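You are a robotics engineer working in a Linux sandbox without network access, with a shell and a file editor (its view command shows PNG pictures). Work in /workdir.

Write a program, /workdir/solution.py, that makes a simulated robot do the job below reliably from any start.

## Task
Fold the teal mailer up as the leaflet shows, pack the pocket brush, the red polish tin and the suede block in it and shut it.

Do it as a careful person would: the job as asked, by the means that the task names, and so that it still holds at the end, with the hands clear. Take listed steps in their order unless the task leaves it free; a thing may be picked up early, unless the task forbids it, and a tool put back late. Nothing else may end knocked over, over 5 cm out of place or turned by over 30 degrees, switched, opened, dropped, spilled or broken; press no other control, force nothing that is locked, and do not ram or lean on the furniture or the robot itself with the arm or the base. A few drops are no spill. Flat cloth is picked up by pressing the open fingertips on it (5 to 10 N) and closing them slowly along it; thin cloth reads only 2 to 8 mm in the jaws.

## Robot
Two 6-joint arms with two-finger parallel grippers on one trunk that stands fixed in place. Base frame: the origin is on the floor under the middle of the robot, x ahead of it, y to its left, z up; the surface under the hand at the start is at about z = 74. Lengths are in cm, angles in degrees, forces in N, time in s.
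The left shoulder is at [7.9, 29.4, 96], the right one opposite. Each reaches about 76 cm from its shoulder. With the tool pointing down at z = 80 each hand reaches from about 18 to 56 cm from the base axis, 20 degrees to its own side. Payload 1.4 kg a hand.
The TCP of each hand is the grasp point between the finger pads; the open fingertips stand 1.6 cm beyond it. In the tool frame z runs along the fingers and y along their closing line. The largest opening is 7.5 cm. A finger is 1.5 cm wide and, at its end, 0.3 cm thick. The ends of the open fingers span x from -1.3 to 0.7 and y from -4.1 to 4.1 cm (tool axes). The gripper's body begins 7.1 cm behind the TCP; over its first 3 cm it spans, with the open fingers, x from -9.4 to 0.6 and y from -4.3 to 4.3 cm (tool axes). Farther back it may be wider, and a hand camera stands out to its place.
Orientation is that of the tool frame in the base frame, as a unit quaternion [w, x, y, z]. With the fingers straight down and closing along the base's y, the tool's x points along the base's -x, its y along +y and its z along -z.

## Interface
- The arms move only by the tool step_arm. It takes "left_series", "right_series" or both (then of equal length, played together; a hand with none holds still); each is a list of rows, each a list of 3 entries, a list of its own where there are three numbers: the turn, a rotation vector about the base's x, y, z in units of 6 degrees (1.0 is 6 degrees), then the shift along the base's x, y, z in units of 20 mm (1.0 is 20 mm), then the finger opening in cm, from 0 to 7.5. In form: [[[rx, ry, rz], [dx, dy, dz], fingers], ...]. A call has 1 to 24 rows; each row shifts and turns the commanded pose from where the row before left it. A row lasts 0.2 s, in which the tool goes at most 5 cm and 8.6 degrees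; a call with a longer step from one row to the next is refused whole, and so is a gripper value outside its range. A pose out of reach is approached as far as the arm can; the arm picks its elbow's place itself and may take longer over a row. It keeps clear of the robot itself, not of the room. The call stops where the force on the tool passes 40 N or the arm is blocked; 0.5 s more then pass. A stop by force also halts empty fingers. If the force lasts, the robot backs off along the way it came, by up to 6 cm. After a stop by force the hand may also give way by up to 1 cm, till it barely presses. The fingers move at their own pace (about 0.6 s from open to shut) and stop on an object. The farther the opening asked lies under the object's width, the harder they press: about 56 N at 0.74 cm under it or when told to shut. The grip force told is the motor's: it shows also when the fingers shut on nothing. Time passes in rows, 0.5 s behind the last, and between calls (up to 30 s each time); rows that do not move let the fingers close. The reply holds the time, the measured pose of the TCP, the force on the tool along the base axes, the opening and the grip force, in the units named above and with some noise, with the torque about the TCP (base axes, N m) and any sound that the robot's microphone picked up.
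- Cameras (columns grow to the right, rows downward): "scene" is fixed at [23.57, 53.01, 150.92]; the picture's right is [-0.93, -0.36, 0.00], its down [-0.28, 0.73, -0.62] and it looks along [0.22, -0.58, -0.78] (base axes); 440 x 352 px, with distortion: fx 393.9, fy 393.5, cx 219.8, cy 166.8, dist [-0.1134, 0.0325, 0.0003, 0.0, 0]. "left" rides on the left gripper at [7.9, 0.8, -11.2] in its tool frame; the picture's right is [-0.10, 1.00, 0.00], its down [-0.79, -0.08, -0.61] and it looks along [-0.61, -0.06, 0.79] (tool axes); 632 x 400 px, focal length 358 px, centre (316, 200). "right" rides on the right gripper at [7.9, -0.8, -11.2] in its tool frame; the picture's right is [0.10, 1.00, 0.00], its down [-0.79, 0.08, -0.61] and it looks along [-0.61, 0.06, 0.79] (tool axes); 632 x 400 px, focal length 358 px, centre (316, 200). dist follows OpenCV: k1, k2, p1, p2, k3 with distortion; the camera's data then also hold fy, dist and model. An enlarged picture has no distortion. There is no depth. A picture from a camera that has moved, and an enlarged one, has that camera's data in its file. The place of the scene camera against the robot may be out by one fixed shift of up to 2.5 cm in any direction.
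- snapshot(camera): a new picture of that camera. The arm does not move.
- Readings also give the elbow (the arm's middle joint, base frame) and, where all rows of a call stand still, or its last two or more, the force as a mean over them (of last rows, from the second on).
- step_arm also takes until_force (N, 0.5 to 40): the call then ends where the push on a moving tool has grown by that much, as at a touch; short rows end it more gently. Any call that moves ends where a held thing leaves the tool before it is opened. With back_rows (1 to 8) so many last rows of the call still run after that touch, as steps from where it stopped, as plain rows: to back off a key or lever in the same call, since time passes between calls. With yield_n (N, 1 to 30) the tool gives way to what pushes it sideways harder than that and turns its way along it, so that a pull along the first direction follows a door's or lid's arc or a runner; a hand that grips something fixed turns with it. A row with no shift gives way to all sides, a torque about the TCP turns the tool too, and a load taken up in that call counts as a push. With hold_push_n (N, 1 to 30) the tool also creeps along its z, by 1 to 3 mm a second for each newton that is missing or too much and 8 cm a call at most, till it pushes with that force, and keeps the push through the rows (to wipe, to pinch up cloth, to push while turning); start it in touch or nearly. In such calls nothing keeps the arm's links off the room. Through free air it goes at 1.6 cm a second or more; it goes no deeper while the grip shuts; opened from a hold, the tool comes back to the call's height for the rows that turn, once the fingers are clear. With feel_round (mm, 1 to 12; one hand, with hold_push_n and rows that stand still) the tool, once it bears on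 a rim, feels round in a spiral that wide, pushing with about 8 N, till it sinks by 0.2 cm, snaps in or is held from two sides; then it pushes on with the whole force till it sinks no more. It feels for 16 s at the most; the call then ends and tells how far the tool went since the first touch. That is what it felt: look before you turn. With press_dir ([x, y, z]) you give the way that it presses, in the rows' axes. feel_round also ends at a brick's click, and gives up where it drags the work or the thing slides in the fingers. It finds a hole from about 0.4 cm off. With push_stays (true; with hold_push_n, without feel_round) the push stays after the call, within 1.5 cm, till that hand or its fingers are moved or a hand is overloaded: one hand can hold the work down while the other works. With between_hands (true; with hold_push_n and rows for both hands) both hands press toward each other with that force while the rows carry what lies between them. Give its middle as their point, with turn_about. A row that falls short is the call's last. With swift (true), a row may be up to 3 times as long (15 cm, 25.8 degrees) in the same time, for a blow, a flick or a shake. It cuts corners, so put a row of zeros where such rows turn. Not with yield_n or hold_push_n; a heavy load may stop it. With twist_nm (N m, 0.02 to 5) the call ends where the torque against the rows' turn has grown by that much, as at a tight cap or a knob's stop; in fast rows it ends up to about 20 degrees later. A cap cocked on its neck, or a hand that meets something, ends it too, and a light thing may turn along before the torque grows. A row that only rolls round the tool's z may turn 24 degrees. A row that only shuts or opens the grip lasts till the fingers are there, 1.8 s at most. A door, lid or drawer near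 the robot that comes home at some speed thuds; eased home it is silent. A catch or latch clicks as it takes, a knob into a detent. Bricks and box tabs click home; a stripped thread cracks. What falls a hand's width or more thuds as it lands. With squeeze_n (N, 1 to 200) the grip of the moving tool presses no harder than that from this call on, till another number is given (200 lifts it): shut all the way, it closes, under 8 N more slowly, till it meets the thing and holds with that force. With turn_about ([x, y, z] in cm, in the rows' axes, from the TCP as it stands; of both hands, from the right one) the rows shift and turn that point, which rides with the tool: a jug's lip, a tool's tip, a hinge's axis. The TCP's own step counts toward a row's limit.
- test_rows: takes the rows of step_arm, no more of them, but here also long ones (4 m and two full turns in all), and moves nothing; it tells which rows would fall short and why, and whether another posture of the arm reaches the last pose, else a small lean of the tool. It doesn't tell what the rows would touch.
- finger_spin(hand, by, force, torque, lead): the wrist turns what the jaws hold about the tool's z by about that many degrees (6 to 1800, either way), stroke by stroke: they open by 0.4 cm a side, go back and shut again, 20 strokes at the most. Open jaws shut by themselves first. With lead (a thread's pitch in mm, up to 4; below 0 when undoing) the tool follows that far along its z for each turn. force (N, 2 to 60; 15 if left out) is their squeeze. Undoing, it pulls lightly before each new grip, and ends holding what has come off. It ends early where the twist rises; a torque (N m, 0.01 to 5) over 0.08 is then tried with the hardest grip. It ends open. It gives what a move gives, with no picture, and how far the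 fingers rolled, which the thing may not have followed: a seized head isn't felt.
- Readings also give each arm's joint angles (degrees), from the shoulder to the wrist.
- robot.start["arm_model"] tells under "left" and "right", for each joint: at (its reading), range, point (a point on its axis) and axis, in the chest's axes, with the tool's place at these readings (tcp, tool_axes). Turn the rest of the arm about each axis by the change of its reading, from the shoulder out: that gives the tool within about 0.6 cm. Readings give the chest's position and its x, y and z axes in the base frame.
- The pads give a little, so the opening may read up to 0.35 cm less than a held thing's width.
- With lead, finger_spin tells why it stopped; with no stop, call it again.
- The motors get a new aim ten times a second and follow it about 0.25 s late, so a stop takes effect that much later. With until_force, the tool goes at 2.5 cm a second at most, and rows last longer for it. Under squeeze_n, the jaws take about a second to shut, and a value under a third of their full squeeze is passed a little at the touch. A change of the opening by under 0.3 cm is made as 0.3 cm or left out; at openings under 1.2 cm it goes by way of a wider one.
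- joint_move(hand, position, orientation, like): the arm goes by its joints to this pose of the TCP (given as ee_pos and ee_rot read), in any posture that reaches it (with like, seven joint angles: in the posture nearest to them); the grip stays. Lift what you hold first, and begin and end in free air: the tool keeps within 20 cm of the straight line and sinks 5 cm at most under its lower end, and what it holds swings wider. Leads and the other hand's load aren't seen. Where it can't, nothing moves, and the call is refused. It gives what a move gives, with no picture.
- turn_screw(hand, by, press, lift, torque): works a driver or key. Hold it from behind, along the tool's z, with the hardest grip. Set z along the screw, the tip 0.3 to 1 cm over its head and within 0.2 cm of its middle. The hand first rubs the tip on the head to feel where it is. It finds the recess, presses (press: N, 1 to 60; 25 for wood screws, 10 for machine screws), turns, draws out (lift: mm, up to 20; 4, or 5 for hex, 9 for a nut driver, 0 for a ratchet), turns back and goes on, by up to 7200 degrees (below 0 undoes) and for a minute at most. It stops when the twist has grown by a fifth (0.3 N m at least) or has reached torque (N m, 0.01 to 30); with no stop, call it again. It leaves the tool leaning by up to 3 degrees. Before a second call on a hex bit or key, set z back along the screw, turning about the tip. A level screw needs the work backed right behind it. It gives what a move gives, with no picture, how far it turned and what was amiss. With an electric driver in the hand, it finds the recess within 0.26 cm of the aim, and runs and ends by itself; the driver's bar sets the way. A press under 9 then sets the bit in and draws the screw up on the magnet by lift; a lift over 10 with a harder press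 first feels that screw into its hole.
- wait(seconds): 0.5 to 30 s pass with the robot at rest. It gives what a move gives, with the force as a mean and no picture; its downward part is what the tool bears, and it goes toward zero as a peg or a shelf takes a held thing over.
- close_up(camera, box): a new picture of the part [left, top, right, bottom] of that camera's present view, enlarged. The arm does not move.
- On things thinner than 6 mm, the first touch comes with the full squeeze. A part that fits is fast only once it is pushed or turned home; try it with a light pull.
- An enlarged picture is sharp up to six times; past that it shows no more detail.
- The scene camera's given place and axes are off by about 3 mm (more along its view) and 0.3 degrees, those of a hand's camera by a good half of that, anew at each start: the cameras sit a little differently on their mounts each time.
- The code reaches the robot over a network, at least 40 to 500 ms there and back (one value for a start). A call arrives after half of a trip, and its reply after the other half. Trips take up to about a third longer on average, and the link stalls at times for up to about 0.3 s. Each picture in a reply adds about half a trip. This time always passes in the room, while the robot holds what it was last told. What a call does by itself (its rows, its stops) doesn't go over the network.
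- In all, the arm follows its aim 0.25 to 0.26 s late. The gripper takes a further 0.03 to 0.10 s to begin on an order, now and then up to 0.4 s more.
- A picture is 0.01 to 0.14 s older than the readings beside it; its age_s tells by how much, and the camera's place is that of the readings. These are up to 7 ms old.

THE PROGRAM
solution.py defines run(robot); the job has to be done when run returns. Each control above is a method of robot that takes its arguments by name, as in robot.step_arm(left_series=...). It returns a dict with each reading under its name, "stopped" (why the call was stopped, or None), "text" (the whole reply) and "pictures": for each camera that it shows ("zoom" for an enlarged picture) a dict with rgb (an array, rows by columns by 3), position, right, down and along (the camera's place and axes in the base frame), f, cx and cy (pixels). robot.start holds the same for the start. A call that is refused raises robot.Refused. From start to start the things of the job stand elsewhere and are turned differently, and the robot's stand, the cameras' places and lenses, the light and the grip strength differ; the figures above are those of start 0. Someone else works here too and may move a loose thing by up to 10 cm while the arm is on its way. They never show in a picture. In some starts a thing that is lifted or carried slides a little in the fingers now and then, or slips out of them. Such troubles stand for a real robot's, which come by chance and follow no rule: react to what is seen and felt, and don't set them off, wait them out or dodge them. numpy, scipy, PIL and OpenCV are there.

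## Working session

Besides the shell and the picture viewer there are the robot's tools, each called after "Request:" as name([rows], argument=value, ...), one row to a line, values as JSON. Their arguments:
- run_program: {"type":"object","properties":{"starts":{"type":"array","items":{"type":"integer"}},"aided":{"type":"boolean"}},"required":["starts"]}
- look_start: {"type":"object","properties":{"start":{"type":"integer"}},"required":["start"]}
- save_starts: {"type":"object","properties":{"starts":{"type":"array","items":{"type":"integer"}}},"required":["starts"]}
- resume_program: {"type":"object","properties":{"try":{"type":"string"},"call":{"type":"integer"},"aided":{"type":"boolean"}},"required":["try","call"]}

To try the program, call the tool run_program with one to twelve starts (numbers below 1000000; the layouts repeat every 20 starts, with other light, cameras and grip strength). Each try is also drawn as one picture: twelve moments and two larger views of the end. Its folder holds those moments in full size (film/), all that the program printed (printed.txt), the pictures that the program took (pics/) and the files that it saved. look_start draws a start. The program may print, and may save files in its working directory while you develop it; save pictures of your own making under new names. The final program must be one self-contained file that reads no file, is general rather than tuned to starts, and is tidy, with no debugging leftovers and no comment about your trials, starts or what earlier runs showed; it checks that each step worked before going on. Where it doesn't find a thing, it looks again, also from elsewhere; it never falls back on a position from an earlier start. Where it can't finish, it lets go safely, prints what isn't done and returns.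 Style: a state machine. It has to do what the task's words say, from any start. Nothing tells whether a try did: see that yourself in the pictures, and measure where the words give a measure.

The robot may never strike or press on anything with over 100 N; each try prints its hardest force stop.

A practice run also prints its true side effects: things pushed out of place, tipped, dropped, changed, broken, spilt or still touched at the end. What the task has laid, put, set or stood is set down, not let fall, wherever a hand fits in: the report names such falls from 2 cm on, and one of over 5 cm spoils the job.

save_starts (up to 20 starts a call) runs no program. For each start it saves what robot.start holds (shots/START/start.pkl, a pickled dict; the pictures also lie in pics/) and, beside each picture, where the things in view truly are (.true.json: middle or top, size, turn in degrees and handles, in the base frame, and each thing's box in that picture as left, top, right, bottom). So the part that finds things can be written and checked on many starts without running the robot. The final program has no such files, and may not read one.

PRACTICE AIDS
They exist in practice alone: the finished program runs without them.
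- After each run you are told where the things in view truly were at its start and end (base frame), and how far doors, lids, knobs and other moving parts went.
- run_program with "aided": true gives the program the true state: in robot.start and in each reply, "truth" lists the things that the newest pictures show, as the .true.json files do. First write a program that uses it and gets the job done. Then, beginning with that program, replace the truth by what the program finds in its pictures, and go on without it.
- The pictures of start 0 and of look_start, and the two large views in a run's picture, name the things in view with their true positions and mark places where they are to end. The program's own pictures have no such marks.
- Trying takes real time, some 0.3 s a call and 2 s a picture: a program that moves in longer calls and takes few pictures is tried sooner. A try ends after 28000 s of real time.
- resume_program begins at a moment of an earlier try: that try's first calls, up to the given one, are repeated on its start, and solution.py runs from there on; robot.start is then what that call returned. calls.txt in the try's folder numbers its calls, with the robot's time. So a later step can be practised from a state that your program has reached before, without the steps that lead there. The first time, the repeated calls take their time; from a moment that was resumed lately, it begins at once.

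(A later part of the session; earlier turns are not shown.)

View /workdir/view/a.png

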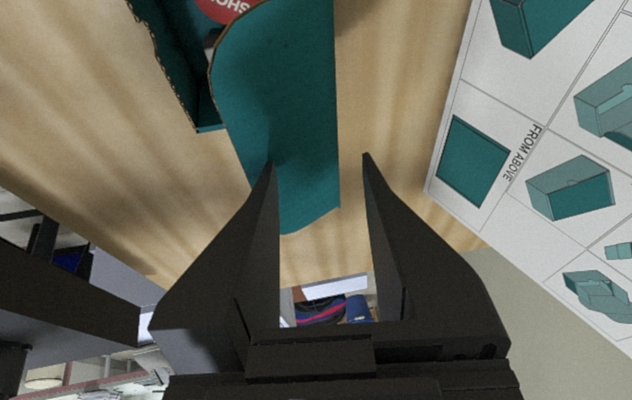

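```bash
cd /workdir; cat dev/src/j_close.py; cat dev/src/k_job.py
```

```text
# ---------------------------------------------------------------- wings, tuck flap and lid

LID, WING_CREASE, WING = 9.39, 7.25, 4.37
WING_SET = 95  # a wing that leans in this much passes both the side wall and the things in the box
# The way (x, z, rise of the closing line, opening) that the hand is told while it steers the tuck flap. It runs below
# the card, so that the arm's give makes the push. The last number is how much of a leaning lid's lean it takes up.
STEERING = ((4.0, 16.2, 6, 3.7, 1), (3.7, 13.8, 7, 4.3, 1), (2.9, 12.1, 11, 3.5, 0.8), (1.0, 10.9, 18, 2.3, 0.5),
            (-1.0, 9.5, 27, 2.3, 0.2), (-2.8, 7.8, 38, 2.3, 0), (-4.2, 5.6, 44, 1.7, 0))


def lid_axes(mailer):
    """A point of the lid's crease, the direction up the lid and the direction in which it shuts."""
    slope = mailer['back'] - 90 + mailer['lid']
    return (vec(4.85 + 5.19 * cos(mailer['back']), 0, CARD / 2 + 5.19 * sin(mailer['back'])),
            vec(-sin(slope), 0, cos(slope)), vec(-cos(slope), 0, -sin(slope)))


def pinch_wing(bench, hand):
    """Pushes the wing round with one finger, the other behind the lid, and pinches it flat; it stays pinched."""
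    (crease, up, inward), out, gap = lid_axes(bench.mailer), hand.side * Y, 3.3
    R = pointing(-out * sin(52) - up * cos(52), up)
    # The push is low on the lid and far out on the wing, so that the wing's crease gives before the lid's.
    arc = Arc(crease + 4.2 * up + WING_CREASE * out + (0.4 - gap / 2) * inward, out, inward,
              ramp([0, 28, 55, 90], [3.3, 3.75, 3.25, 2.6]), R, 0.0)
    pinch, wing = crease + 5 * up + 4.7 * out, part(hand.side, 'wing')

    def slip_off(bench, hand):
        bench.go(hand, Stop(push=NO_PUSH), *(Stop(pinch + 0.4 * width * inward, opening=width)
                                             for width in (1.3, 2.5, 3.7, 5, 6.2, 6.2)), squeeze_n=FULL_SQUEEZE)
        bench.go(hand, Stop(pinch + 2.5 * inward + 9 * out + 3 * Z))
        bench.expect({wing: 92})

    bench.fly(hand, arc.place(-40) + 6 * out + 2 * Z, R, gap)
    bench.go(hand, Stop(arc.place(-40)))
    hand.finger = np.sign(R[:, 1] @ inward) * gap / 2
    bench.go(hand, *arc.stops(-40, 90, ramp([-20, 10, 30, 90], [0, 8, 8, 5]), step=13), pace=1)
    bench.go(hand, Stop(pinch + 0.25 * out + (gap / 2 - 0.5) * inward, push=1.25 * arc.outward(215)), pace=0.8)
    hand.finger = 0.0
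    bench.take_hold(hand, 'wing', slip_off)
    bench.go(hand, *(Stop(pinch + (width / 2 - 0.3) * inward, None, width, NO_PUSH) for width in (2.6, 1.9, 1.2)),
             Stop(pinch, opening=0), PAUSE, PAUSE, PAUSE, squeeze_n=12)
    if hand.gap < 0.3:
        raise Setback(f'the {wing} is not between the fingers')
    bench.expect({wing: 172})


def spread_wing(bench, hand, angle):
    """Pushes a wing that leans in too far back to the angle, where its crease's friction then holds it."""
    (crease, up, inward), out = lid_axes(bench.mailer), hand.side * Y
    R = pointing(-inward * sin(50) - up * cos(50), out)
    end = crease + 5.4 * up + 3 * inward + (WING_CREASE + WING * cos(angle) - 0.68) * out
    bench.fly(hand, end - 2 * out - 6 * R[:, 2], R, 0)
    bench.go(hand, Stop(end - 2 * out))
    bench.go(hand, Stop(end - 0.3 * out), Stop(end), PAUSE, PAUSE, Stop(end - 1.5 * out), pace=0.35)
    bench.go(hand, Stop(end - 2 * out - 7 * R[:, 2]))
    bench.expect({part(hand.side, 'wing'): WING_SET})


def hold_wing(bench, hand):
    """Holds lid and box by the wing on the hand's side, pinched flat."""
    other = bench.other(hand)
    hold_wall(bench, other)
    pinch_wing(bench, hand)
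    bench.release(other)
    bench.go(hand, PAUSE, Stop(push=-6 * Z), PAUSE, squeeze_n=20)
    bench.look(other, {'lid': (-5, 25)})


def fold_tuck(bench, hand):
    """Folds the tuck flap so far that it stays short of square: its spring then keeps the lid shut."""
    (crease, up, inward), out = lid_axes(bench.mailer), hand.side * Y
    arc = Arc(crease + LID * up + 2.5 * out, up, inward, 3.6, pointing(-out * sin(52) - Z * cos(52), -Z), 0.5)
    bench.fly(hand, arc.place(-27) + 7 * out + 2 * Z, arc.R, 0)
    bench.go(hand, Stop(arc.place(-27)))
    bench.sweep(hand, arc, (-20, -2, 16, 34, 52, 70, 88, 104, 120), ramp([-10, 15], [0, 12]), gain=0.7, most=18)
    bench.go(hand, *arc.stops(120, 40, step=20), Stop(arc.place(25) + 7 * out + 4 * Z))
    bench.expect({'tuck': 66})


def straddling(hand, place, rise, opening, push=NO_PUSH):
    """A stop with the fingers closing across the lid's edge, on a line that rises toward the back by this angle."""
    fingers = vec(sin(rise), 0, -cos(rise))
    return Stop(place, pointing(fingers * cos(20) - hand.side * Y * sin(20), hand.side * Y), opening, push)


def steer_tuck(bench, hand):
    """Pinches lid and tuck flap into a sharp V and brings that down behind the front wall."""
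    def way(shift=0.0):
        (crease, *_), lean = lid_axes(bench.mailer), bench.mailer['lid'] - 1.5
        return [straddling(hand, crease + turn(-share * lean * Y) @ (vec(a, 0, z) - crease) + shift,
                           rise + share * lean / 2, gap) for a, z, rise, gap, share in STEERING]

    place, R, opening, _ = way()[0]
    bench.fly(hand, place + 5 * Z, R, opening)
    bench.go(hand, Stop(place + 2.6 * Z))
    stops = way(bench.aim_by_eye(hand))
    bench.go(hand, stops[0])
    bench.go(hand, *stops, PAUSE, pace=0.75)


def press_lid(bench, hand, steered):
    """Presses the lid down, its flap being inside; returns the lid's angle as felt."""
    def pressing(lid, push, rise=-8, distance=6.5):
        crease, up, inward = lid_axes(bench.mailer.but({'lid': lid}))
        on_lid = crease + distance * up - 0.25 * inward
        return straddling(hand, on_lid - 2.5 * vec(cos(rise), 0, sin(rise)), rise, 5, push)

    if steered:
        bench.go(hand, pressing(73, -2 * Z, 5, 6), PAUSE, PAUSE)
    else:
        bench.fly(hand, pressing(73, NO_PUSH).place + 5 * Z, *pressing(73, NO_PUSH)[1:3])
    bench.go(hand, pressing(73, -2 * Z))
    bench.go(hand, *(stop for angle in (80, 86, 91) for stop in (pressing(angle, -2 * Z), PAUSE)), pace=0.5)
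    bench.go(hand, Stop(push=-7 * Z), PAUSE, PAUSE)
    reached = 91 - np.degrees(max(0, hand.pose[0][2] - hand.goal[0][2]) / 6.5)
    bench.go(hand, Stop(push=NO_PUSH), Stop(vec(-3, 0, 12)), pace=0.7)
    bench.expect({'back': 91.5, 'lid': reached, 'tuck': 179 - reached, part(LEFT, 'wing'): 90, part(RIGHT, 'wing'): 90})
    return reached


def reopen_lid(bench, hand):
    """Bends a lid that hangs half shut back to upright, while the other hand bears on a side wall."""
    holder, (crease, *_), start = bench.other(hand), lid_axes(bench.mailer), bench.mailer['lid']
    press_down(bench, holder, vec(-1, 7.5 * holder.side, 5.0), slanted(holder.side * Y, 58, -X), 9)
    arc = Arc(crease + 1.5 * hand.side * Y, -X, Z, ramp([15, 35, 80], [10.8, 10.3, 8.2]),
              slanted(-X, 57, hand.side * Y), 0.4)
    first = max(3, 59 - start)
    bench.fly(hand, arc.place(first) - 3.5 * X + 3 * Z, arc.R, 0)
    bench.go(hand, Stop(arc.place(first) - 3 * X), Stop(arc.place(first)), pace=1.2)
    bench.sweep(hand, arc, (first, 60, 90, 110, 125), ramp([30, 80], [0, 12]))
    bench.go(hand, *arc.stops(125, 45, step=16), Stop(arc.place(45) - 6 * X))
    bench.expect({'lid': 8, 'tuck': 60, part(LEFT, 'wing'): 92, part(RIGHT, 'wing'): 92})
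    free_hands(bench)


# ---------------------------------------------------------------- the state machine

class GiveUp(Exception):
    """A step has failed too often."""


def ears(side):
    return [part(side, 'back ear'), part(side, 'front ear')]


def side_wall(side):
    return [part(side, name) for name in SIDE_WALL]


class Job:
    """Each state checks its own step: while that is not done it works on it, else it names the next state."""

    STEPS = ('laying the blank ready', 'raising front and back wall', 'folding the ears', 'locking the side walls',
             'packing the things', 'folding wings and tuck flap', 'shutting the lid')

    def __init__(self, robot):
        self.bench = Bench(robot)
        self.state, self.step, self.tries = self.find_mailer, 0, Counter()
        self.unsure = {}  # crease -> range that it may stand in, till it has been seen again
        self.back_aim = BACK_SET + 0.5
        self.wings_to_set, self.wing_aims = [RIGHT, LEFT], dict.fromkeys((LEFT, RIGHT), WING_SET)
        self.upset = False

    def run(self):
        while self.state:
            try:
                self.advance()
            except Setback as setback:
                print(f'Trying again: {setback}')
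                self.upset = True

    def advance(self):
        if self.upset:
            self.recover()
        elif self.box_has_strayed() and self.may_try('fetch the box', 6):
            fetch_box(self.bench)
            self.check(self.bench.nearer_hand())
        else:
            self.state = self.state()

    def box_has_strayed(self):
        bench = self.bench
        return bench.locked and bench.mailer['lid'] < 25 and astray(bench.mailer) > 3.5

    def may_try(self, what, limit):
        self.tries[what] += 1
        return self.tries[what] <= limit

    def attempt(self, what, limit, unsure=None):
        if not self.may_try(what, limit):
            raise GiveUp(f'could not {what}')
        self.unsure.update(unsure or {})

    def check(self, hand, bearings=(50,)):
        """Sees what has come of the last moves."""
        self.bench.look(hand, self.unsure, bearings)
        self.unsure = {}

    def recover(self):
        """Lets go of everything and looks at the mailer anew."""
        bench = self.bench
        self.attempt('recover', 25)
        for hand, hold in bench.holds.items():
            if hold.part == 'wing':
                self.unsure[part(hand.side, 'wing')] = 0, 120
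        self.clear_hands()
        if bench.table:
            try:
                self.check(bench.nearer_hand(), (30, 80))
            except Setback:
                self.look_afresh()
        self.upset = False

    def look_afresh(self):
        """Looks from elsewhere, and takes no crease for granted that has been worked on."""
        bench = self.bench
        if self.step == 0:
            self.state = self.find_mailer
            return
        self.unsure = {name: (-60 if 'ear' in name else -15, 120) for name in CREASES
                       if name not in bench.locked and (bench.mailer[name] or name in self.unsure or name == 'lid')}
        self.check(bench.other(bench.nearer_hand()), (10, 60))

    def clear_hands(self):
        bench = self.bench
        for hand in sorted(bench.hands.values(), key=bench.busy):
            with suppress(Setback):
                if hand in bench.loads:
                    put_down_load(bench, hand)
            bench.loads.pop(hand, None)
            with suppress(Setback):
                if hand in bench.holds:
                    bench.release(hand)
                elif hand.pose[0][2] < TABLE + 20:
                    bench.move(hand, Stop(opening=min(OPEN, max(hand.gap, 1.0)), push=NO_PUSH), squeeze_n=FULL_SQUEEZE)
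                    bench.back_off(hand, 6, rise=1.0)
            with suppress(Setback):
                bench.home(hand)

    def note_locked(self, side):
        fixed = side_wall(side) + ears(side) + ['front', 'back']
        self.bench.locked.update(fixed)
        self.bench.expect(dict.fromkeys(fixed, 89.5))
        self.unsure = {name: limits for name, limits in self.unsure.items() if name not in fixed}

    # states

    def find_mailer(self):
        self.attempt('find the flat mailer', 3)
        survey(self.bench)
        return self.clear_way

    def clear_way(self):
        bench = self.bench
        for thing in bench.things:
            if (not thing.pose or in_the_way(bench, thing)) and self.may_try(f'move the {thing.name} aside', 5):
                pictures = locate(bench, thing)
                if in_the_way(bench, thing):
                    put_aside(bench, thing, pictures)
                    locate(bench, thing)
                    self.check(bench.nearer_hand())
                return self.clear_way
        return self.loosen_creases if self.tries['calibrate'] else self.turn_blank

    def turn_blank(self):
        bench = self.bench
        if not lies_sideways(bench) and self.may_try('shove the blank', 10):
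            shove_blank(bench)
            self.check(bench.nearer_hand())
            return self.turn_blank
        if self.may_try('calibrate', 3):
            calibrate_on_blank(bench, [])
        return self.clear_way

    def loosen_creases(self):
        bench, self.step = self.bench, 1
        mailer, front_hand = bench.mailer, bench.hands[-bench.lid_side]
        if mailer['back'] > (20 if self.tries['bend the back crease'] < 3 else 9):
            return self.raise_walls
        free_hands(bench)
        if not lies_sideways(bench, slack=2.5) and mailer['front'] < 15 and self.may_try('shove the blank', 14):
            shove_blank(bench)
        elif mailer['front'] < 5:
            self.attempt('lift the front edge', 6, {'front': (0, 25)})
            loosen_front(bench)
        else:
            self.attempt('bend the back crease', 5, {'back': (0, 50), 'front': (0, 35)})
            loosen_back(bench)
        self.check(bench.other(front_hand) if bench.holds else front_hand, (20, 80))
        return self.loosen_creases

    def raise_walls(self):
        bench = self.bench
        lid_hand, front_hand = bench.hands[bench.lid_side], bench.hands[-bench.lid_side]
        if bench.mailer['back'] < 84 and self.may_try('raise the back wall', 3) or bench.mailer['back'] < 70:
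            self.attempt('fold the back wall', 5, {'back': (10, 120), 'lid': (-10, 60),
                                                    **{part(side, 'back ear'): (-60, 10) for side in (LEFT, RIGHT)}})
            raise_back(bench)
            self.check(lid_hand, (20, 80))
        elif bench.mailer['front'] < 4:
            self.attempt('lift the front edge', 8, {'front': (0, 25)})
            loosen_front(bench)
            self.check(front_hand, (20, 80))
        elif bench.mailer['front'] < 38 or abs(wrapped(bench.mailer['heading'])) > 40:
            self.attempt('raise the front wall', 4, {'front': (0, 95)})
            raise_front(bench)
            self.check(lid_hand, (20, 80))
        else:
            return self.fold_ears
        return self.raise_walls

    def fold_ears(self):
        bench, self.step = self.bench, 2
        for side, wall in itertools.product((-bench.lid_side, bench.lid_side), ('back', 'front')):
            ear = part(side, f'{wall} ear')
            if bench.mailer[part(side, 'outer')] < 30 and bench.mailer[ear] < 76 and self.tries[ear] < 4:
                hold_for(bench, side)
                self.tries[ear] += 1
                self.unsure.update({ear: (-50, 110)})
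                fold_ear(bench, side, wall)
                self.check(bench.hands[side], (70,))
                return self.fold_ears
        return self.lock_side_walls

    def lock_side_walls(self):
        bench, self.step = self.bench, 3
        for side in (bench.lid_side, -bench.lid_side):
            outer = part(side, 'outer')
            if outer in bench.locked:
                continue
            if bench.mailer[outer] > 80 and not self.may_try(f'press the {outer} wall home', 2):
                self.note_locked(side)
                continue
            hold_for(bench, side)
            self.unsure.update(dict.fromkeys(ears(side), (45, 105)))
            if self.may_try(f'look over the {SIDE_NAME[side]} ears', 1):
                self.check(bench.hands[side], (70,))
            elif not bench.locked and abs(bench.mailer['back'] - BACK_SET) > 2 and self.may_try('set the back wall', 8):
                self.unsure.update({'back': (65, 100)})
                set_back_wall(bench, side, self.back_aim)
                self.check(bench.hands[side], (70,))
                self.back_aim -= np.clip(bench.mailer['back'] - BACK_SET, -3, 3)
            else:
                self.roll_and_lock(side)
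            return self.fold_ears
        return self.pack_things

    def roll_and_lock(self, side):
        bench, clicks = self.bench, self.bench.body.clicks
        outer, *others = (bench.mailer[name] for name in side_wall(side))
        self.attempt(f'lock the {SIDE_NAME[side]} wall', 6, dict.fromkeys(side_wall(side), (0, 105)))
        (straddle_wall if outer > 30 and sum(others) > 45 else roll_wall)(bench, side)
        lock_wall(bench, side)
        if bench.body.clicks > clicks:
            self.note_locked(side)
        self.check(bench.hands[side], (20, 80))

    def pack_things(self):
        def lies_in_box(thing):
            return thing.pose and in_box(bench, thing.pose[0]) and thing.shows_in(pictures, bench.mailer)

        bench, self.step = self.bench, 4
        free_hands(bench)
        pictures = inspect_box(bench)
        bench.packed += [thing for thing in bench.things if thing not in bench.packed
                         and lies_in_box(thing) and self.tries[f'straighten the {thing.name}'] >= 3]
        thing = next((thing for thing in bench.things if thing not in bench.packed), None)
        if not thing:
            return self.fold_flaps
        self.attempt(f'pack the {thing.name}', 8)
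        if lies_in_box(thing):
            self.tries[f'straighten the {thing.name}'] += 1
            if side_reach(bench, thing) > WING_ROOM:
                shift_inward(bench, thing)
                return self.pack_things
        else:
            pictures = locate(bench, thing)
        grasp = packing_grasp(bench, thing, thing.pose)
        if grasp:
            pack(bench, thing, grasp, pictures)
        else:
            put_aside(bench, thing, pictures)
        return self.pack_things

    def hold_lid(self, hand):
        if not self.bench.holds_by(hand, 'wing'):
            self.unsure.update({part(hand.side, 'wing'): (0, 120), 'lid': (-5, 30)})
            hold_wing(self.bench, hand)
            del self.unsure[part(hand.side, 'wing')]

    def fold_flaps(self):
        bench, self.step = self.bench, 5
        holder, worker = bench.hands[RIGHT], bench.hands[LEFT]
        if bench.mailer[part(LEFT, 'wing')] < 78 and self.may_try('fold the left wing', 4):
            self.hold_lid(holder)
            self.unsure.update({part(LEFT, 'wing'): (0, 120)})
            pinch_wing(bench, worker)
            bench.release(worker)
        elif bench.mailer[part(RIGHT, 'wing')] < 78 and self.may_try('fold the right wing', 3):
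            self.hold_lid(holder)
        elif bench.mailer['tuck'] < 48 and self.may_try('fold the tuck flap', 4):
            self.hold_lid(holder)
            self.unsure.update({'tuck': (0, 100)})
            fold_tuck(bench, worker)
        elif bench.holds:
            self.unsure.update({part(RIGHT, 'wing'): (0, 120), 'lid': (-5, 30)})
            free_hands(bench)
        else:
            return self.shut
        self.check(worker, (25, 80))
        return self.fold_flaps

    def set_wings(self):
        """Each wing is best seen from across the box; what it missed by is made up for in the next nudge."""
        bench = self.bench
        side = self.wings_to_set[0]
        wing = part(side, 'wing')
        self.unsure = {wing: (70, 120), **self.unsure}
        self.check(bench.hands[-side], (25, 60))
        miss = bench.mailer[wing] - WING_SET
        if miss > 3.5 and self.may_try(f'spread the {wing}', 5):
            self.wing_aims[side] -= min(miss, 5) * (self.tries[f'spread the {wing}'] > 1)
            spread_wing(bench, bench.hands[side], self.wing_aims[side])
        elif miss < -9 and bench.mailer['lid'] < 25 and self.may_try(f'pinch the {wing} again', 2):
            self.unsure.update({wing: (0, 120), 'lid': (-5, 30)})
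            hold_wall(bench, bench.hands[-side])
            pinch_wing(bench, bench.hands[side])
            free_hands(bench)
            self.wings_to_set = [side, -side]
        else:
            self.wings_to_set.pop(0)
            return self.shut
        return self.set_wings

    def shut(self):
        bench, self.step = self.bench, 6
        lid, hand = bench.mailer['lid'], bench.hands[LEFT if bench.mailer['y'] > -3 else RIGHT]
        if lid > 85:
            self.clear_hands()
            return None
        tucked = lid > 62 and bench.mailer['tuck'] > 85 and self.may_try('press the lid again', 2)
        if not tucked and lid > 20 and self.may_try('open the lid again', 5):
            self.unsure.update({'lid': (-25, 70), 'tuck': (30, 100)})
            reopen_lid(bench, hand)
            self.check(hand, (25, 80))
            return self.shut
        if not tucked and self.wings_to_set:
            return self.set_wings
        self.attempt('shut the lid', 6, {'lid': (0, 95), 'tuck': (30, 115)})
        self.wings_to_set = [RIGHT, LEFT]
        bench.home(bench.other(hand))
        if not tucked:
            steer_tuck(bench, hand)
        felt = press_lid(bench, hand, not tucked)
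        self.check(hand, (15, 85))
        bench.expect({'lid': min(felt, bench.mailer['lid'])})
        return self.shut


def run(robot):
    job = Job(robot)
    try:
        job.run()
        print('The mailer is folded, packed and shut.')
    except GiveUp as reason:
        job.clear_hands()
        print(f'Stopped: {reason}. Not done: {", ".join(Job.STEPS[job.step:])}.')
```

```bash
cd /workdir; cat dev/src/f_bench.py; cat dev/src/b_mailer.py
```

```text
# ---------------------------------------------------------------- moving about and looking

GAZE = unit([-0.42, 0, 0.91])  # in tool axes: the middle of the part of a picture that the fingers leave free
WANTED_ROOM = 2.5
NO_POINTS = np.zeros((0, 3))

# How a hand holds the mailer: by which part, where the mailer then lay, and the function that lets go.
Hold = namedtuple('Hold', 'part mailer release')


def ramp(angles, values):
    return lambda angle: np.interp(angle, angles, values)


def value_at(angle, value):
    return value(angle) if callable(value) else value


def lowest_corner(R, opening=0.0):
    """How far the fingers reach below the hand's place."""
    return abs(R[2, 0]) * 0.6 + abs(R[2, 1]) * (opening / 2 + 0.25)


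class Arc(namedtuple('Arc', 'hinge start quarter radius R behind')):
    """The way of a fingertip that pushes a panel round its crease, from the start toward the quarter turn."""

    def outward(self, angle):
        return self.start * cos(angle) + self.quarter * sin(angle)

    def place(self, angle):
        return self.hinge + self.outward(angle) * value_at(angle, self.radius) - self.behind * self.outward(angle + 90)

    def stops(self, first, last, moment=0.0, inward=0.0, step=8):
        return [Stop(self.place(angle), value_at(angle, self.R), None,
                     value_at(angle, moment) / value_at(angle, self.radius) * self.outward(angle + 90)
                     - value_at(angle, inward) * self.outward(angle))
                for angle in np.linspace(first, last, 2 + int(abs(last - first) / (step + 0.1)))[1:]]


class Bench:
    """The robot at its table, with what it knows of the mailer and the things."""

    def __init__(self, robot):
        self.robot, self.body = robot, Body(robot)
        self.hands = self.body.hands
        self.cameras = {hand: Camera(hand, robot.start['pictures'][hand.name]) for hand in self.hands.values()}
        self.things, self.packed = things_to_pack(), []
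        self.mailer = self.table = None
        self.series = []  # of sightings of the flat blank
        self.lid_side = LEFT  # where the lid points while the first walls go up
        self.locked = set()  # creases that can move no more
        self.holds = {}  # hand -> Hold
        self.loads = {}  # hand -> (thing, its pose in the hand's frame)

    def other(self, hand):
        return self.hands[-hand.side]

    def nearer_hand(self):
        return self.hands[LEFT if self.mailer['y'] > 0 else RIGHT]

    def busy(self, hand):
        return hand in self.holds or hand in self.loads

    def expect(self, folds):
        self.mailer = self.mailer.but(folds)

    # moves in the mailer's frame

    def placed(self, hand, stop):
        mailer = self.holds[hand].mailer if hand in self.holds else self.mailer
        place, R, opening, push = stop
        return Stop(None if place is None else mailer.at(place), None if R is None else mailer.axes @ R,
                    opening, None if push is None else mailer.axes @ push)

    def move(self, hand, *stops, pace=2.0, **options):
        """Straight through stops given in the base frame."""
        self.body.play({hand: hand.line(stops, pace)}, **options)

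    def go(self, hand, *stops, pace=2.0, **options):
        """Straight through stops given in the mailer's frame."""
        self.move(hand, *(self.placed(hand, stop) for stop in stops), pace=pace, **options)

    def fly(self, hand, place, R, opening):
        """Through free air to a pose given in the mailer's frame."""
        hand.finger = 0.0
        self.travel(hand, *self.placed(hand, Stop(place, R))[:2], opening)

    def back_off(self, hand, distance, rise=0.0):
        place, R = hand.goal
        self.move(hand, Stop(push=NO_PUSH), Stop(place + rise * Z), Stop(place + rise * Z - distance * R[:, 2]))

    def settle(self, hand):
        """Makes up for what the hand rests sideways off its goal."""
        place = hand.goal[0]
        for _ in range(2):
            miss = (place - hand.pose[0]) * [1, 1, 0]
            if np.linalg.norm(miss) > 0.2:
                self.move(hand, Stop(hand.goal[0] + np.clip(0.8 * miss, -0.4, 0.4)))

    def sweep(self, hand, arc, angles, moment, gain=0.4, most=14.0):
        """Pushes a panel along the arc, leg by leg; where the finger lags, it pushes harder and goes on from there."""
        more = 0.0
        for first, last in zip(angles, angles[1:]):
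            for _ in range(4):
                self.go(hand, *arc.stops(first, last, lambda angle: max(0, value_at(angle, moment) + more)), pace=1.5)
                ahead, radius = self.mailer.axes @ arc.outward(last + 90), value_at(last, arc.radius)
                lag = (hand.goal[0] - hand.pose[0]) @ ahead
                usual = value_at(last, moment)
                more = np.clip(more + gain * lag / hand.compliance(ahead) * radius, -0.4 * usual, most)
                if lag < 0.5 + 0.06 * radius or more == most:
                    break
                first = last - np.degrees((lag - 0.3) / radius)

    # ways through free air

    def surroundings(self, *left_out):
        """Like obstacles, but without the other arm and without the things named."""
        things = [thing.points() for thing in self.things if thing.pose and thing not in left_out]
        return NO_POINTS, self.mailer.raised_points() if self.mailer else NO_POINTS, np.vstack(things + [NO_POINTS])

    def obstacles(self, hand):
        other = self.other(hand)
        return (arm_balls(other, other.aim, other.opening),
                *self.surroundings(*(thing for thing, _ in self.loads.values()))[1:])

    def rooms(self, hand, q, opening, obstacles):
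        """Room to the other arm, the card, the things, the stand, the table and what stands behind it."""
        balls = arm_balls(hand, q, opening)
        if hand in self.loads:
            (thing, held), (place, R) = self.loads[hand], hand.pose_at(q)
            corners = place + thing.points(held)[::3] @ R.T
            balls = np.vstack([balls, np.pad(corners, ((0, 0), (0, 1)))])
        arm, card, things = obstacles
        return np.array([room_between(balls, arm) - 1, room_between(balls, card), room_between(balls, things) + 1,
                         room_to_stand(balls), room_to_table(balls), self.table.room(balls) if self.table else 9.0])

    def detours(self, hand, q):
        """Lists of joint angles to pass on leaving q or on coming to it, the plainest first."""
        place, R = hand.pose_at(q)
        out = hand.side * Y
        shifts = (6 * Z, -7 * R[:, 2], 9 * out, 7 * Z + 9 * out, 13 * Z, 5 * Z - 7 * X, 13 * Z + 13 * out)
        return [[]] + [[via] for via in (hand.joints_for(place + shift, R) for shift in shifts) if via is not None]

    def travel(self, hand, place, R, opening):
        """Takes the hand through free air to the pose."""
        end, other = hand.joints_near(place, R, hand.aim), self.other(hand)
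        if not self.busy(other) and self.rooms(hand, end, opening, self.obstacles(hand))[0] < 2 * WANTED_ROOM:
            self.home(other)
        self.body.play({hand: self.clear_way(hand, end, opening)})
        if hand.adrift and hand not in self.loads:
            self.body.anchor(hand)

    def clear_way(self, hand, end, opening):
        """A way to these joint angles that keeps clear of everything."""
        obstacles = self.obstacles(hand)
        wanted = np.minimum(WANTED_ROOM, np.minimum(self.rooms(hand, hand.aim, hand.opening, obstacles),
                                                    self.rooms(hand, end, opening, obstacles)) - 0.3)
        best = None
        pairs = sorted(itertools.product(enumerate(self.detours(hand, hand.aim)), enumerate(self.detours(hand, end))),
                       key=lambda pair: pair[0][0] + pair[1][0])
        for middle in ([], [hand.joints_for(*home_pose(hand))]):
            for (_, leaving), (_, coming) in pairs:
                way = hand.swing(leaving, hand.opening)
                way += hand.swing(leaving + middle + coming + [end], opening)[len(way):]
                rooms = np.min([self.rooms(hand, q, gap, obstacles) for q, gap, _ in way], axis=0)
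                want = np.maximum(0, wanted - rooms)
                cost = want @ want + 0.01 * len(way)
                if best is None or cost < best[0]:
                    best = cost, way, want, rooms
                if not want.any():
                    return way
            if best[2].max() < 1:
                break
        _, way, want, rooms = best
        if np.any((want > 0.5) & (rooms < 0)):
            raise Setback(f'no clear way for the {hand.name} hand')
        return way

    def home(self, hand):
        place, R = home_pose(hand)
        if np.linalg.norm(hand.goal[0] - place) > 1:
            self.travel(hand, place, R, hand.opening)

    # holding the mailer

    def take_hold(self, hand, held_part, release):
        self.holds[hand] = Hold(held_part, self.mailer, release)

    def holds_by(self, hand, held_part):
        return hand in self.holds and self.holds[hand].part == held_part

    def release(self, hand):
        if hand in self.holds:
            try:
                self.holds[hand].release(self, hand)
            finally:
                del self.holds[hand]

    # looking

    def picture(self, hand):
        other = self.other(hand)
        shot = self.robot.snapshot(camera=hand.name)['pictures'][hand.name]
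        return Picture(self.cameras[hand], shot, hand.gap, arm_balls(other, other.q, other.gap))

    def viewpoint(self, hand, target, R, distance):
        """The pose with this orientation from which the camera sees the target, or None if it is not to be had."""
        place = target - R @ (distance * GAZE + self.cameras[hand].mount)
        q = hand.joints_for(place, R, margin=4)
        if q is None or joint_room(q) < 4:
            return None
        rooms = self.rooms(hand, q, OPEN, self.obstacles(hand))
        return (place, R) if rooms[0 if self.busy(self.other(hand)) else 1:].min() > WANTED_ROOM else None

    def views(self, hand, target, distance, bearings, leans=(15, 25, 5, 35)):
        """Pictures of the target, one from each bearing (0 is the robot's side, 90 the hand's own) that can be had."""
        for angle in bearings:
            out = level(180 - hand.side * angle)
            poses = (self.viewpoint(hand, target, slanted(out, lean, out), distance + more)
                     for more in (0, 5) for lean in leans)
            pose = next(filter(None, poses), None)
            if pose:
                self.travel(hand, *pose, OPEN)
                yield self.picture(hand)

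    def look(self, hand, ranges=None, bearings=(50,)):
        """Brings the mailer's place and folds up to date; ranges tells which creases may stand how far off."""
        points = self.mailer.points()
        middle = (points.min(axis=0) + points.max(axis=0)) / 2
        distance = 31 + 0.5 * (middle[2] - TABLE) + 0.2 * np.ptp(points, axis=0).max()
        spare = [angle for angle in (60, 25, 90, 0) if min(abs(angle - np.array(bearings))) > 12]
        pictures = []
        for picture in self.views(hand, middle, distance, [*bearings, *spare]):
            pictures.append(picture)
            if len(pictures) >= len(bearings) and self.follow(pictures[-2:], ranges or {}):
                return
        if not (pictures and self.follow(pictures[-1:], ranges or {})):
            raise Setback('the mailer does not look as it should')

    def aim_by_eye(self, hand):
        """The shift, in the mailer's frame, that makes up for the hand's sag and for where its camera sees the mailer."""
        picture, spreads = self.picture(hand), {'x': 0.5, 'y': 0.5, 'z': 0.5, 'heading': 1.5, 'lid': 2.5, 'tuck': 5.0}
        seen, _ = refined([picture], self.mailer, spreads, (24, 14, 8, 4, 3))
        length, share = match([picture], seen)
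        shift = hand.goal[0] - hand.pose[0]
        if length > 12 and share > 0.7:
            shift += np.clip(seen.place - self.mailer.place, -1, 1)
            self.expect({'lid': seen['lid']})
        return shift @ self.mailer.axes

    def follow(self, pictures, ranges):
        """Fits the mailer to the pictures; tells whether it fits."""
        loose = [name for name in CREASES if self.mailer[name] and name not in self.locked]
        fits = []
        for turns in (None, range(-12, 13, 4), range(-90, 91, 6)):
            start = aligned(pictures[-1], aligned(pictures[-1], self.mailer, turns), (0,)) if turns else self.mailer
            fit = tracked(pictures, start, ranges, loose)
            fits.append((*match(pictures, fit), fit))
            if fits[-1][0] > 15 and fits[-1][1] > 0.85:
                break
        length, share, fit = max(fits, key=lambda entry: entry[0] * entry[1])
        if length > 15 and share > 0.65:
            self.mailer = fit
        return self.mailer is fit


def home_pose(hand):
    return vec(32, 34 * hand.side, 94), pointing(-Z, -X)

# ---------------------------------------------------------------- the mailer's shape

CARD = 0.16


def mirrored(points):
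    return points + [(x, -y) for x, y in points[::-1]]


def part(side, name):
    return f'{SIDE_NAME[side]} {name}'


def build_panels():
    """name -> (parent, point on the crease, direction from the crease outward, outline) on the flat blank."""
    notch = [(-10.01 + 1.05 * cos(angle), 1.05 * sin(angle)) for angle in (15, 45, 70, 90)]
    corner = [(22.0 + 2.1 * sin(angle), 4.72 + 2.1 * cos(angle)) for angle in (0, 22, 45, 68, 90)]
    ear = [(5.1, 7.84), (5.1, 11.85), (5.5, 12.22), (8.3, 12.22), (9.75, 9.75), (9.85, 7.84)]
    wing = [(10.25, 7.25), (10.3, 7.8), (10.55, 8.5), (11.37, 9.6), (12.68, 10.69), (14.15, 11.62),
            (17.45, 11.62), (18.95, 7.25)]
    panels = {
        'floor': (None, None, None, mirrored([(-4.85, 8.08), (4.85, 8.08)])),
        'front': ('floor', -4.85 * X, -X, mirrored(notch + [(-10.01, 7.84), (-4.85, 7.84)])),
        'back': ('floor', 4.85 * X, X, mirrored([(4.85, 7.84), (10.04, 7.84)])),
        'lid': ('back', 10.04 * X, X, mirrored([(10.04, 7.25), (19.43, 7.25)])),
        'tuck': ('lid', 19.43 * X, X, mirrored([(19.43, 6.82)] + corner)),
    }
    for side in (LEFT, RIGHT):
        for name, parent, y, outline in (
                ('outer', 'floor', 8.08, [(-4.9, 8.08), (-4.9, 13.28), (4.9, 13.28), (4.9, 8.08)]),
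                ('top', part(side, 'outer'), 13.28, [(-4.62, 13.28), (-4.6, 13.77), (4.6, 13.77), (4.62, 13.28)]),
                ('inner', part(side, 'top'), 13.77, [(-4.6, 13.77), (-4.32, 18.76), (4.32, 18.76), (4.6, 13.77)]),
                ('front ear', 'front', 7.84, [(-x, y) for x, y in ear]),
                ('back ear', 'back', 7.84, ear),
                ('wing', 'lid', 7.25, wing)):
            panels[part(side, name)] = parent, side * y * Y, side * Y, [(x, side * y) for x, y in outline]
    return panels


PANELS = build_panels()
CREASES = list(PANELS)[1:]


def panel_frames(folds):
    """name -> (R, shift) that carry a point of the flat blank to its folded place in the mailer's frame."""
    frames = {'floor': (np.eye(3), CARD / 2 * Z)}
    for name in CREASES:
        parent, crease, outward, _ = PANELS[name]
        R, shift = frames[parent]
        own = turn(np.array([outward[1], -outward[0], 0]) * folds.get(name, 0.0))
        frames[name] = R @ own, shift + R @ (crease - own @ crease)
    return frames


def outline_samples(spacing):
    """Panel index, place and outward direction of points along every panel's outline."""
    samples = []
    for index, (*_, outline) in enumerate(PANELS.values()):
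        corners = np.array([(x, y, 0) for x, y in outline])
        following = np.roll(corners, -1, axis=0)
        normal = unit(np.cross(corners, following).sum(axis=0))
        for start, end in zip(corners, following):
            count = round(np.linalg.norm(end - start) / spacing)
            samples += [(index, start + (end - start) * (i + 0.5) / count, unit(np.cross(end - start, normal)))
                        for i in range(count)]
    return [np.array(column) for column in zip(*samples)]


def face_samples(spacing):
    """Panel index and place of points all over the panels."""
    samples = [(index, (x, y, 0)) for index, (*_, outline) in enumerate(PANELS.values())
               for x in np.arange(-10, 25, spacing) for y in np.arange(-20, 20, spacing)
               if cv2.pointPolygonTest(np.float32(outline), (x, y), False) > 0]
    return [np.concatenate(pair) for pair in zip(zip(*samples), outline_samples(spacing))]


def blank_map():
    """Index of the panel at each millimetre of the flat blank, which lies in the map's middle."""
    panels = np.full((600, 600), -1, np.int16)
    for index, (*_, outline) in enumerate(PANELS.values()):
        cv2.fillPoly(panels, [np.int32(np.round(np.array(outline)[:, ::-1] * 10 + 300))], index)
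    return panels


CARD_PANEL, CARD_PLACE = face_samples(1.25)
EDGE_SPACING = 0.5
EDGE_PANEL, EDGE_PLACE, EDGE_OUT = outline_samples(EDGE_SPACING)
CORNER_PANEL = np.array([index for index, (*_, outline) in enumerate(PANELS.values()) for _ in outline])
CORNER_PLACE = np.array([(x, y, 0) for *_, outline in PANELS.values() for x, y in outline])
BLANK_MAP = blank_map()


class Mailer:
    """Where the mailer lies (x, y, heading) and how far each of its creases is folded."""

    def __init__(self, values):
        self.values = values
        self.place = np.array([self['x'], self['y'], TABLE + self['z']])
        self.axes = turn([self['roll'], self['pitch'], 0]) @ turn(self['heading'] * Z)
        turns, shifts = (np.array(column) for column in zip(*panel_frames(values).values()))
        self.turns, self.shifts = self.axes @ turns, self.place + shifts @ self.axes.T

    def __getitem__(self, name):
        return self.values.get(name, 0.0)

    def but(self, changes):
        return Mailer({**self.values, **changes})

    def moved(self, steps):
        return self.but({name: self[name] + step for name, step in steps.items()})

    def at(self, place):
        """A place in the mailer's frame, in the base frame."""
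        return self.place + self.axes @ place

    def own(self, places):
        """Places in the base frame, in the mailer's frame."""
        return (places - self.place) @ self.axes

    def points(self, panel=CARD_PANEL, place=CARD_PLACE):
        """Where points of the flat blank now are."""
        return np.einsum('nij,nj->ni', self.turns[panel], place) + self.shifts[panel]

    def raised_points(self):
        points = self.points()
        return points[points[:, 2] > TABLE + 0.6]

    def first_hit(self, eye, points):
        """How far behind each point the ray from the eye through it first meets card."""
        origin = np.einsum('jki,jk->ji', self.turns, eye - self.shifts)[:, None]
        rays = (points - eye) @ self.turns
        share = -origin[..., 2] / (rays[..., 2] + 1e-9)
        cells = np.clip((origin + share[..., None] * rays) * 10 + 300.5, 0, 599).astype(int)
        hit = (BLANK_MAP[cells[..., 0], cells[..., 1]] == np.arange(len(PANELS))[:, None]) & (share > 0)
        return (np.where(hit, share, np.inf).min(axis=0) - 1) * np.linalg.norm(points - eye, axis=1)

    def outlines(self):
        corners = self.points(CORNER_PANEL, CORNER_PLACE)
        return [corners[CORNER_PANEL == index] for index in range(len(PANELS))]
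```

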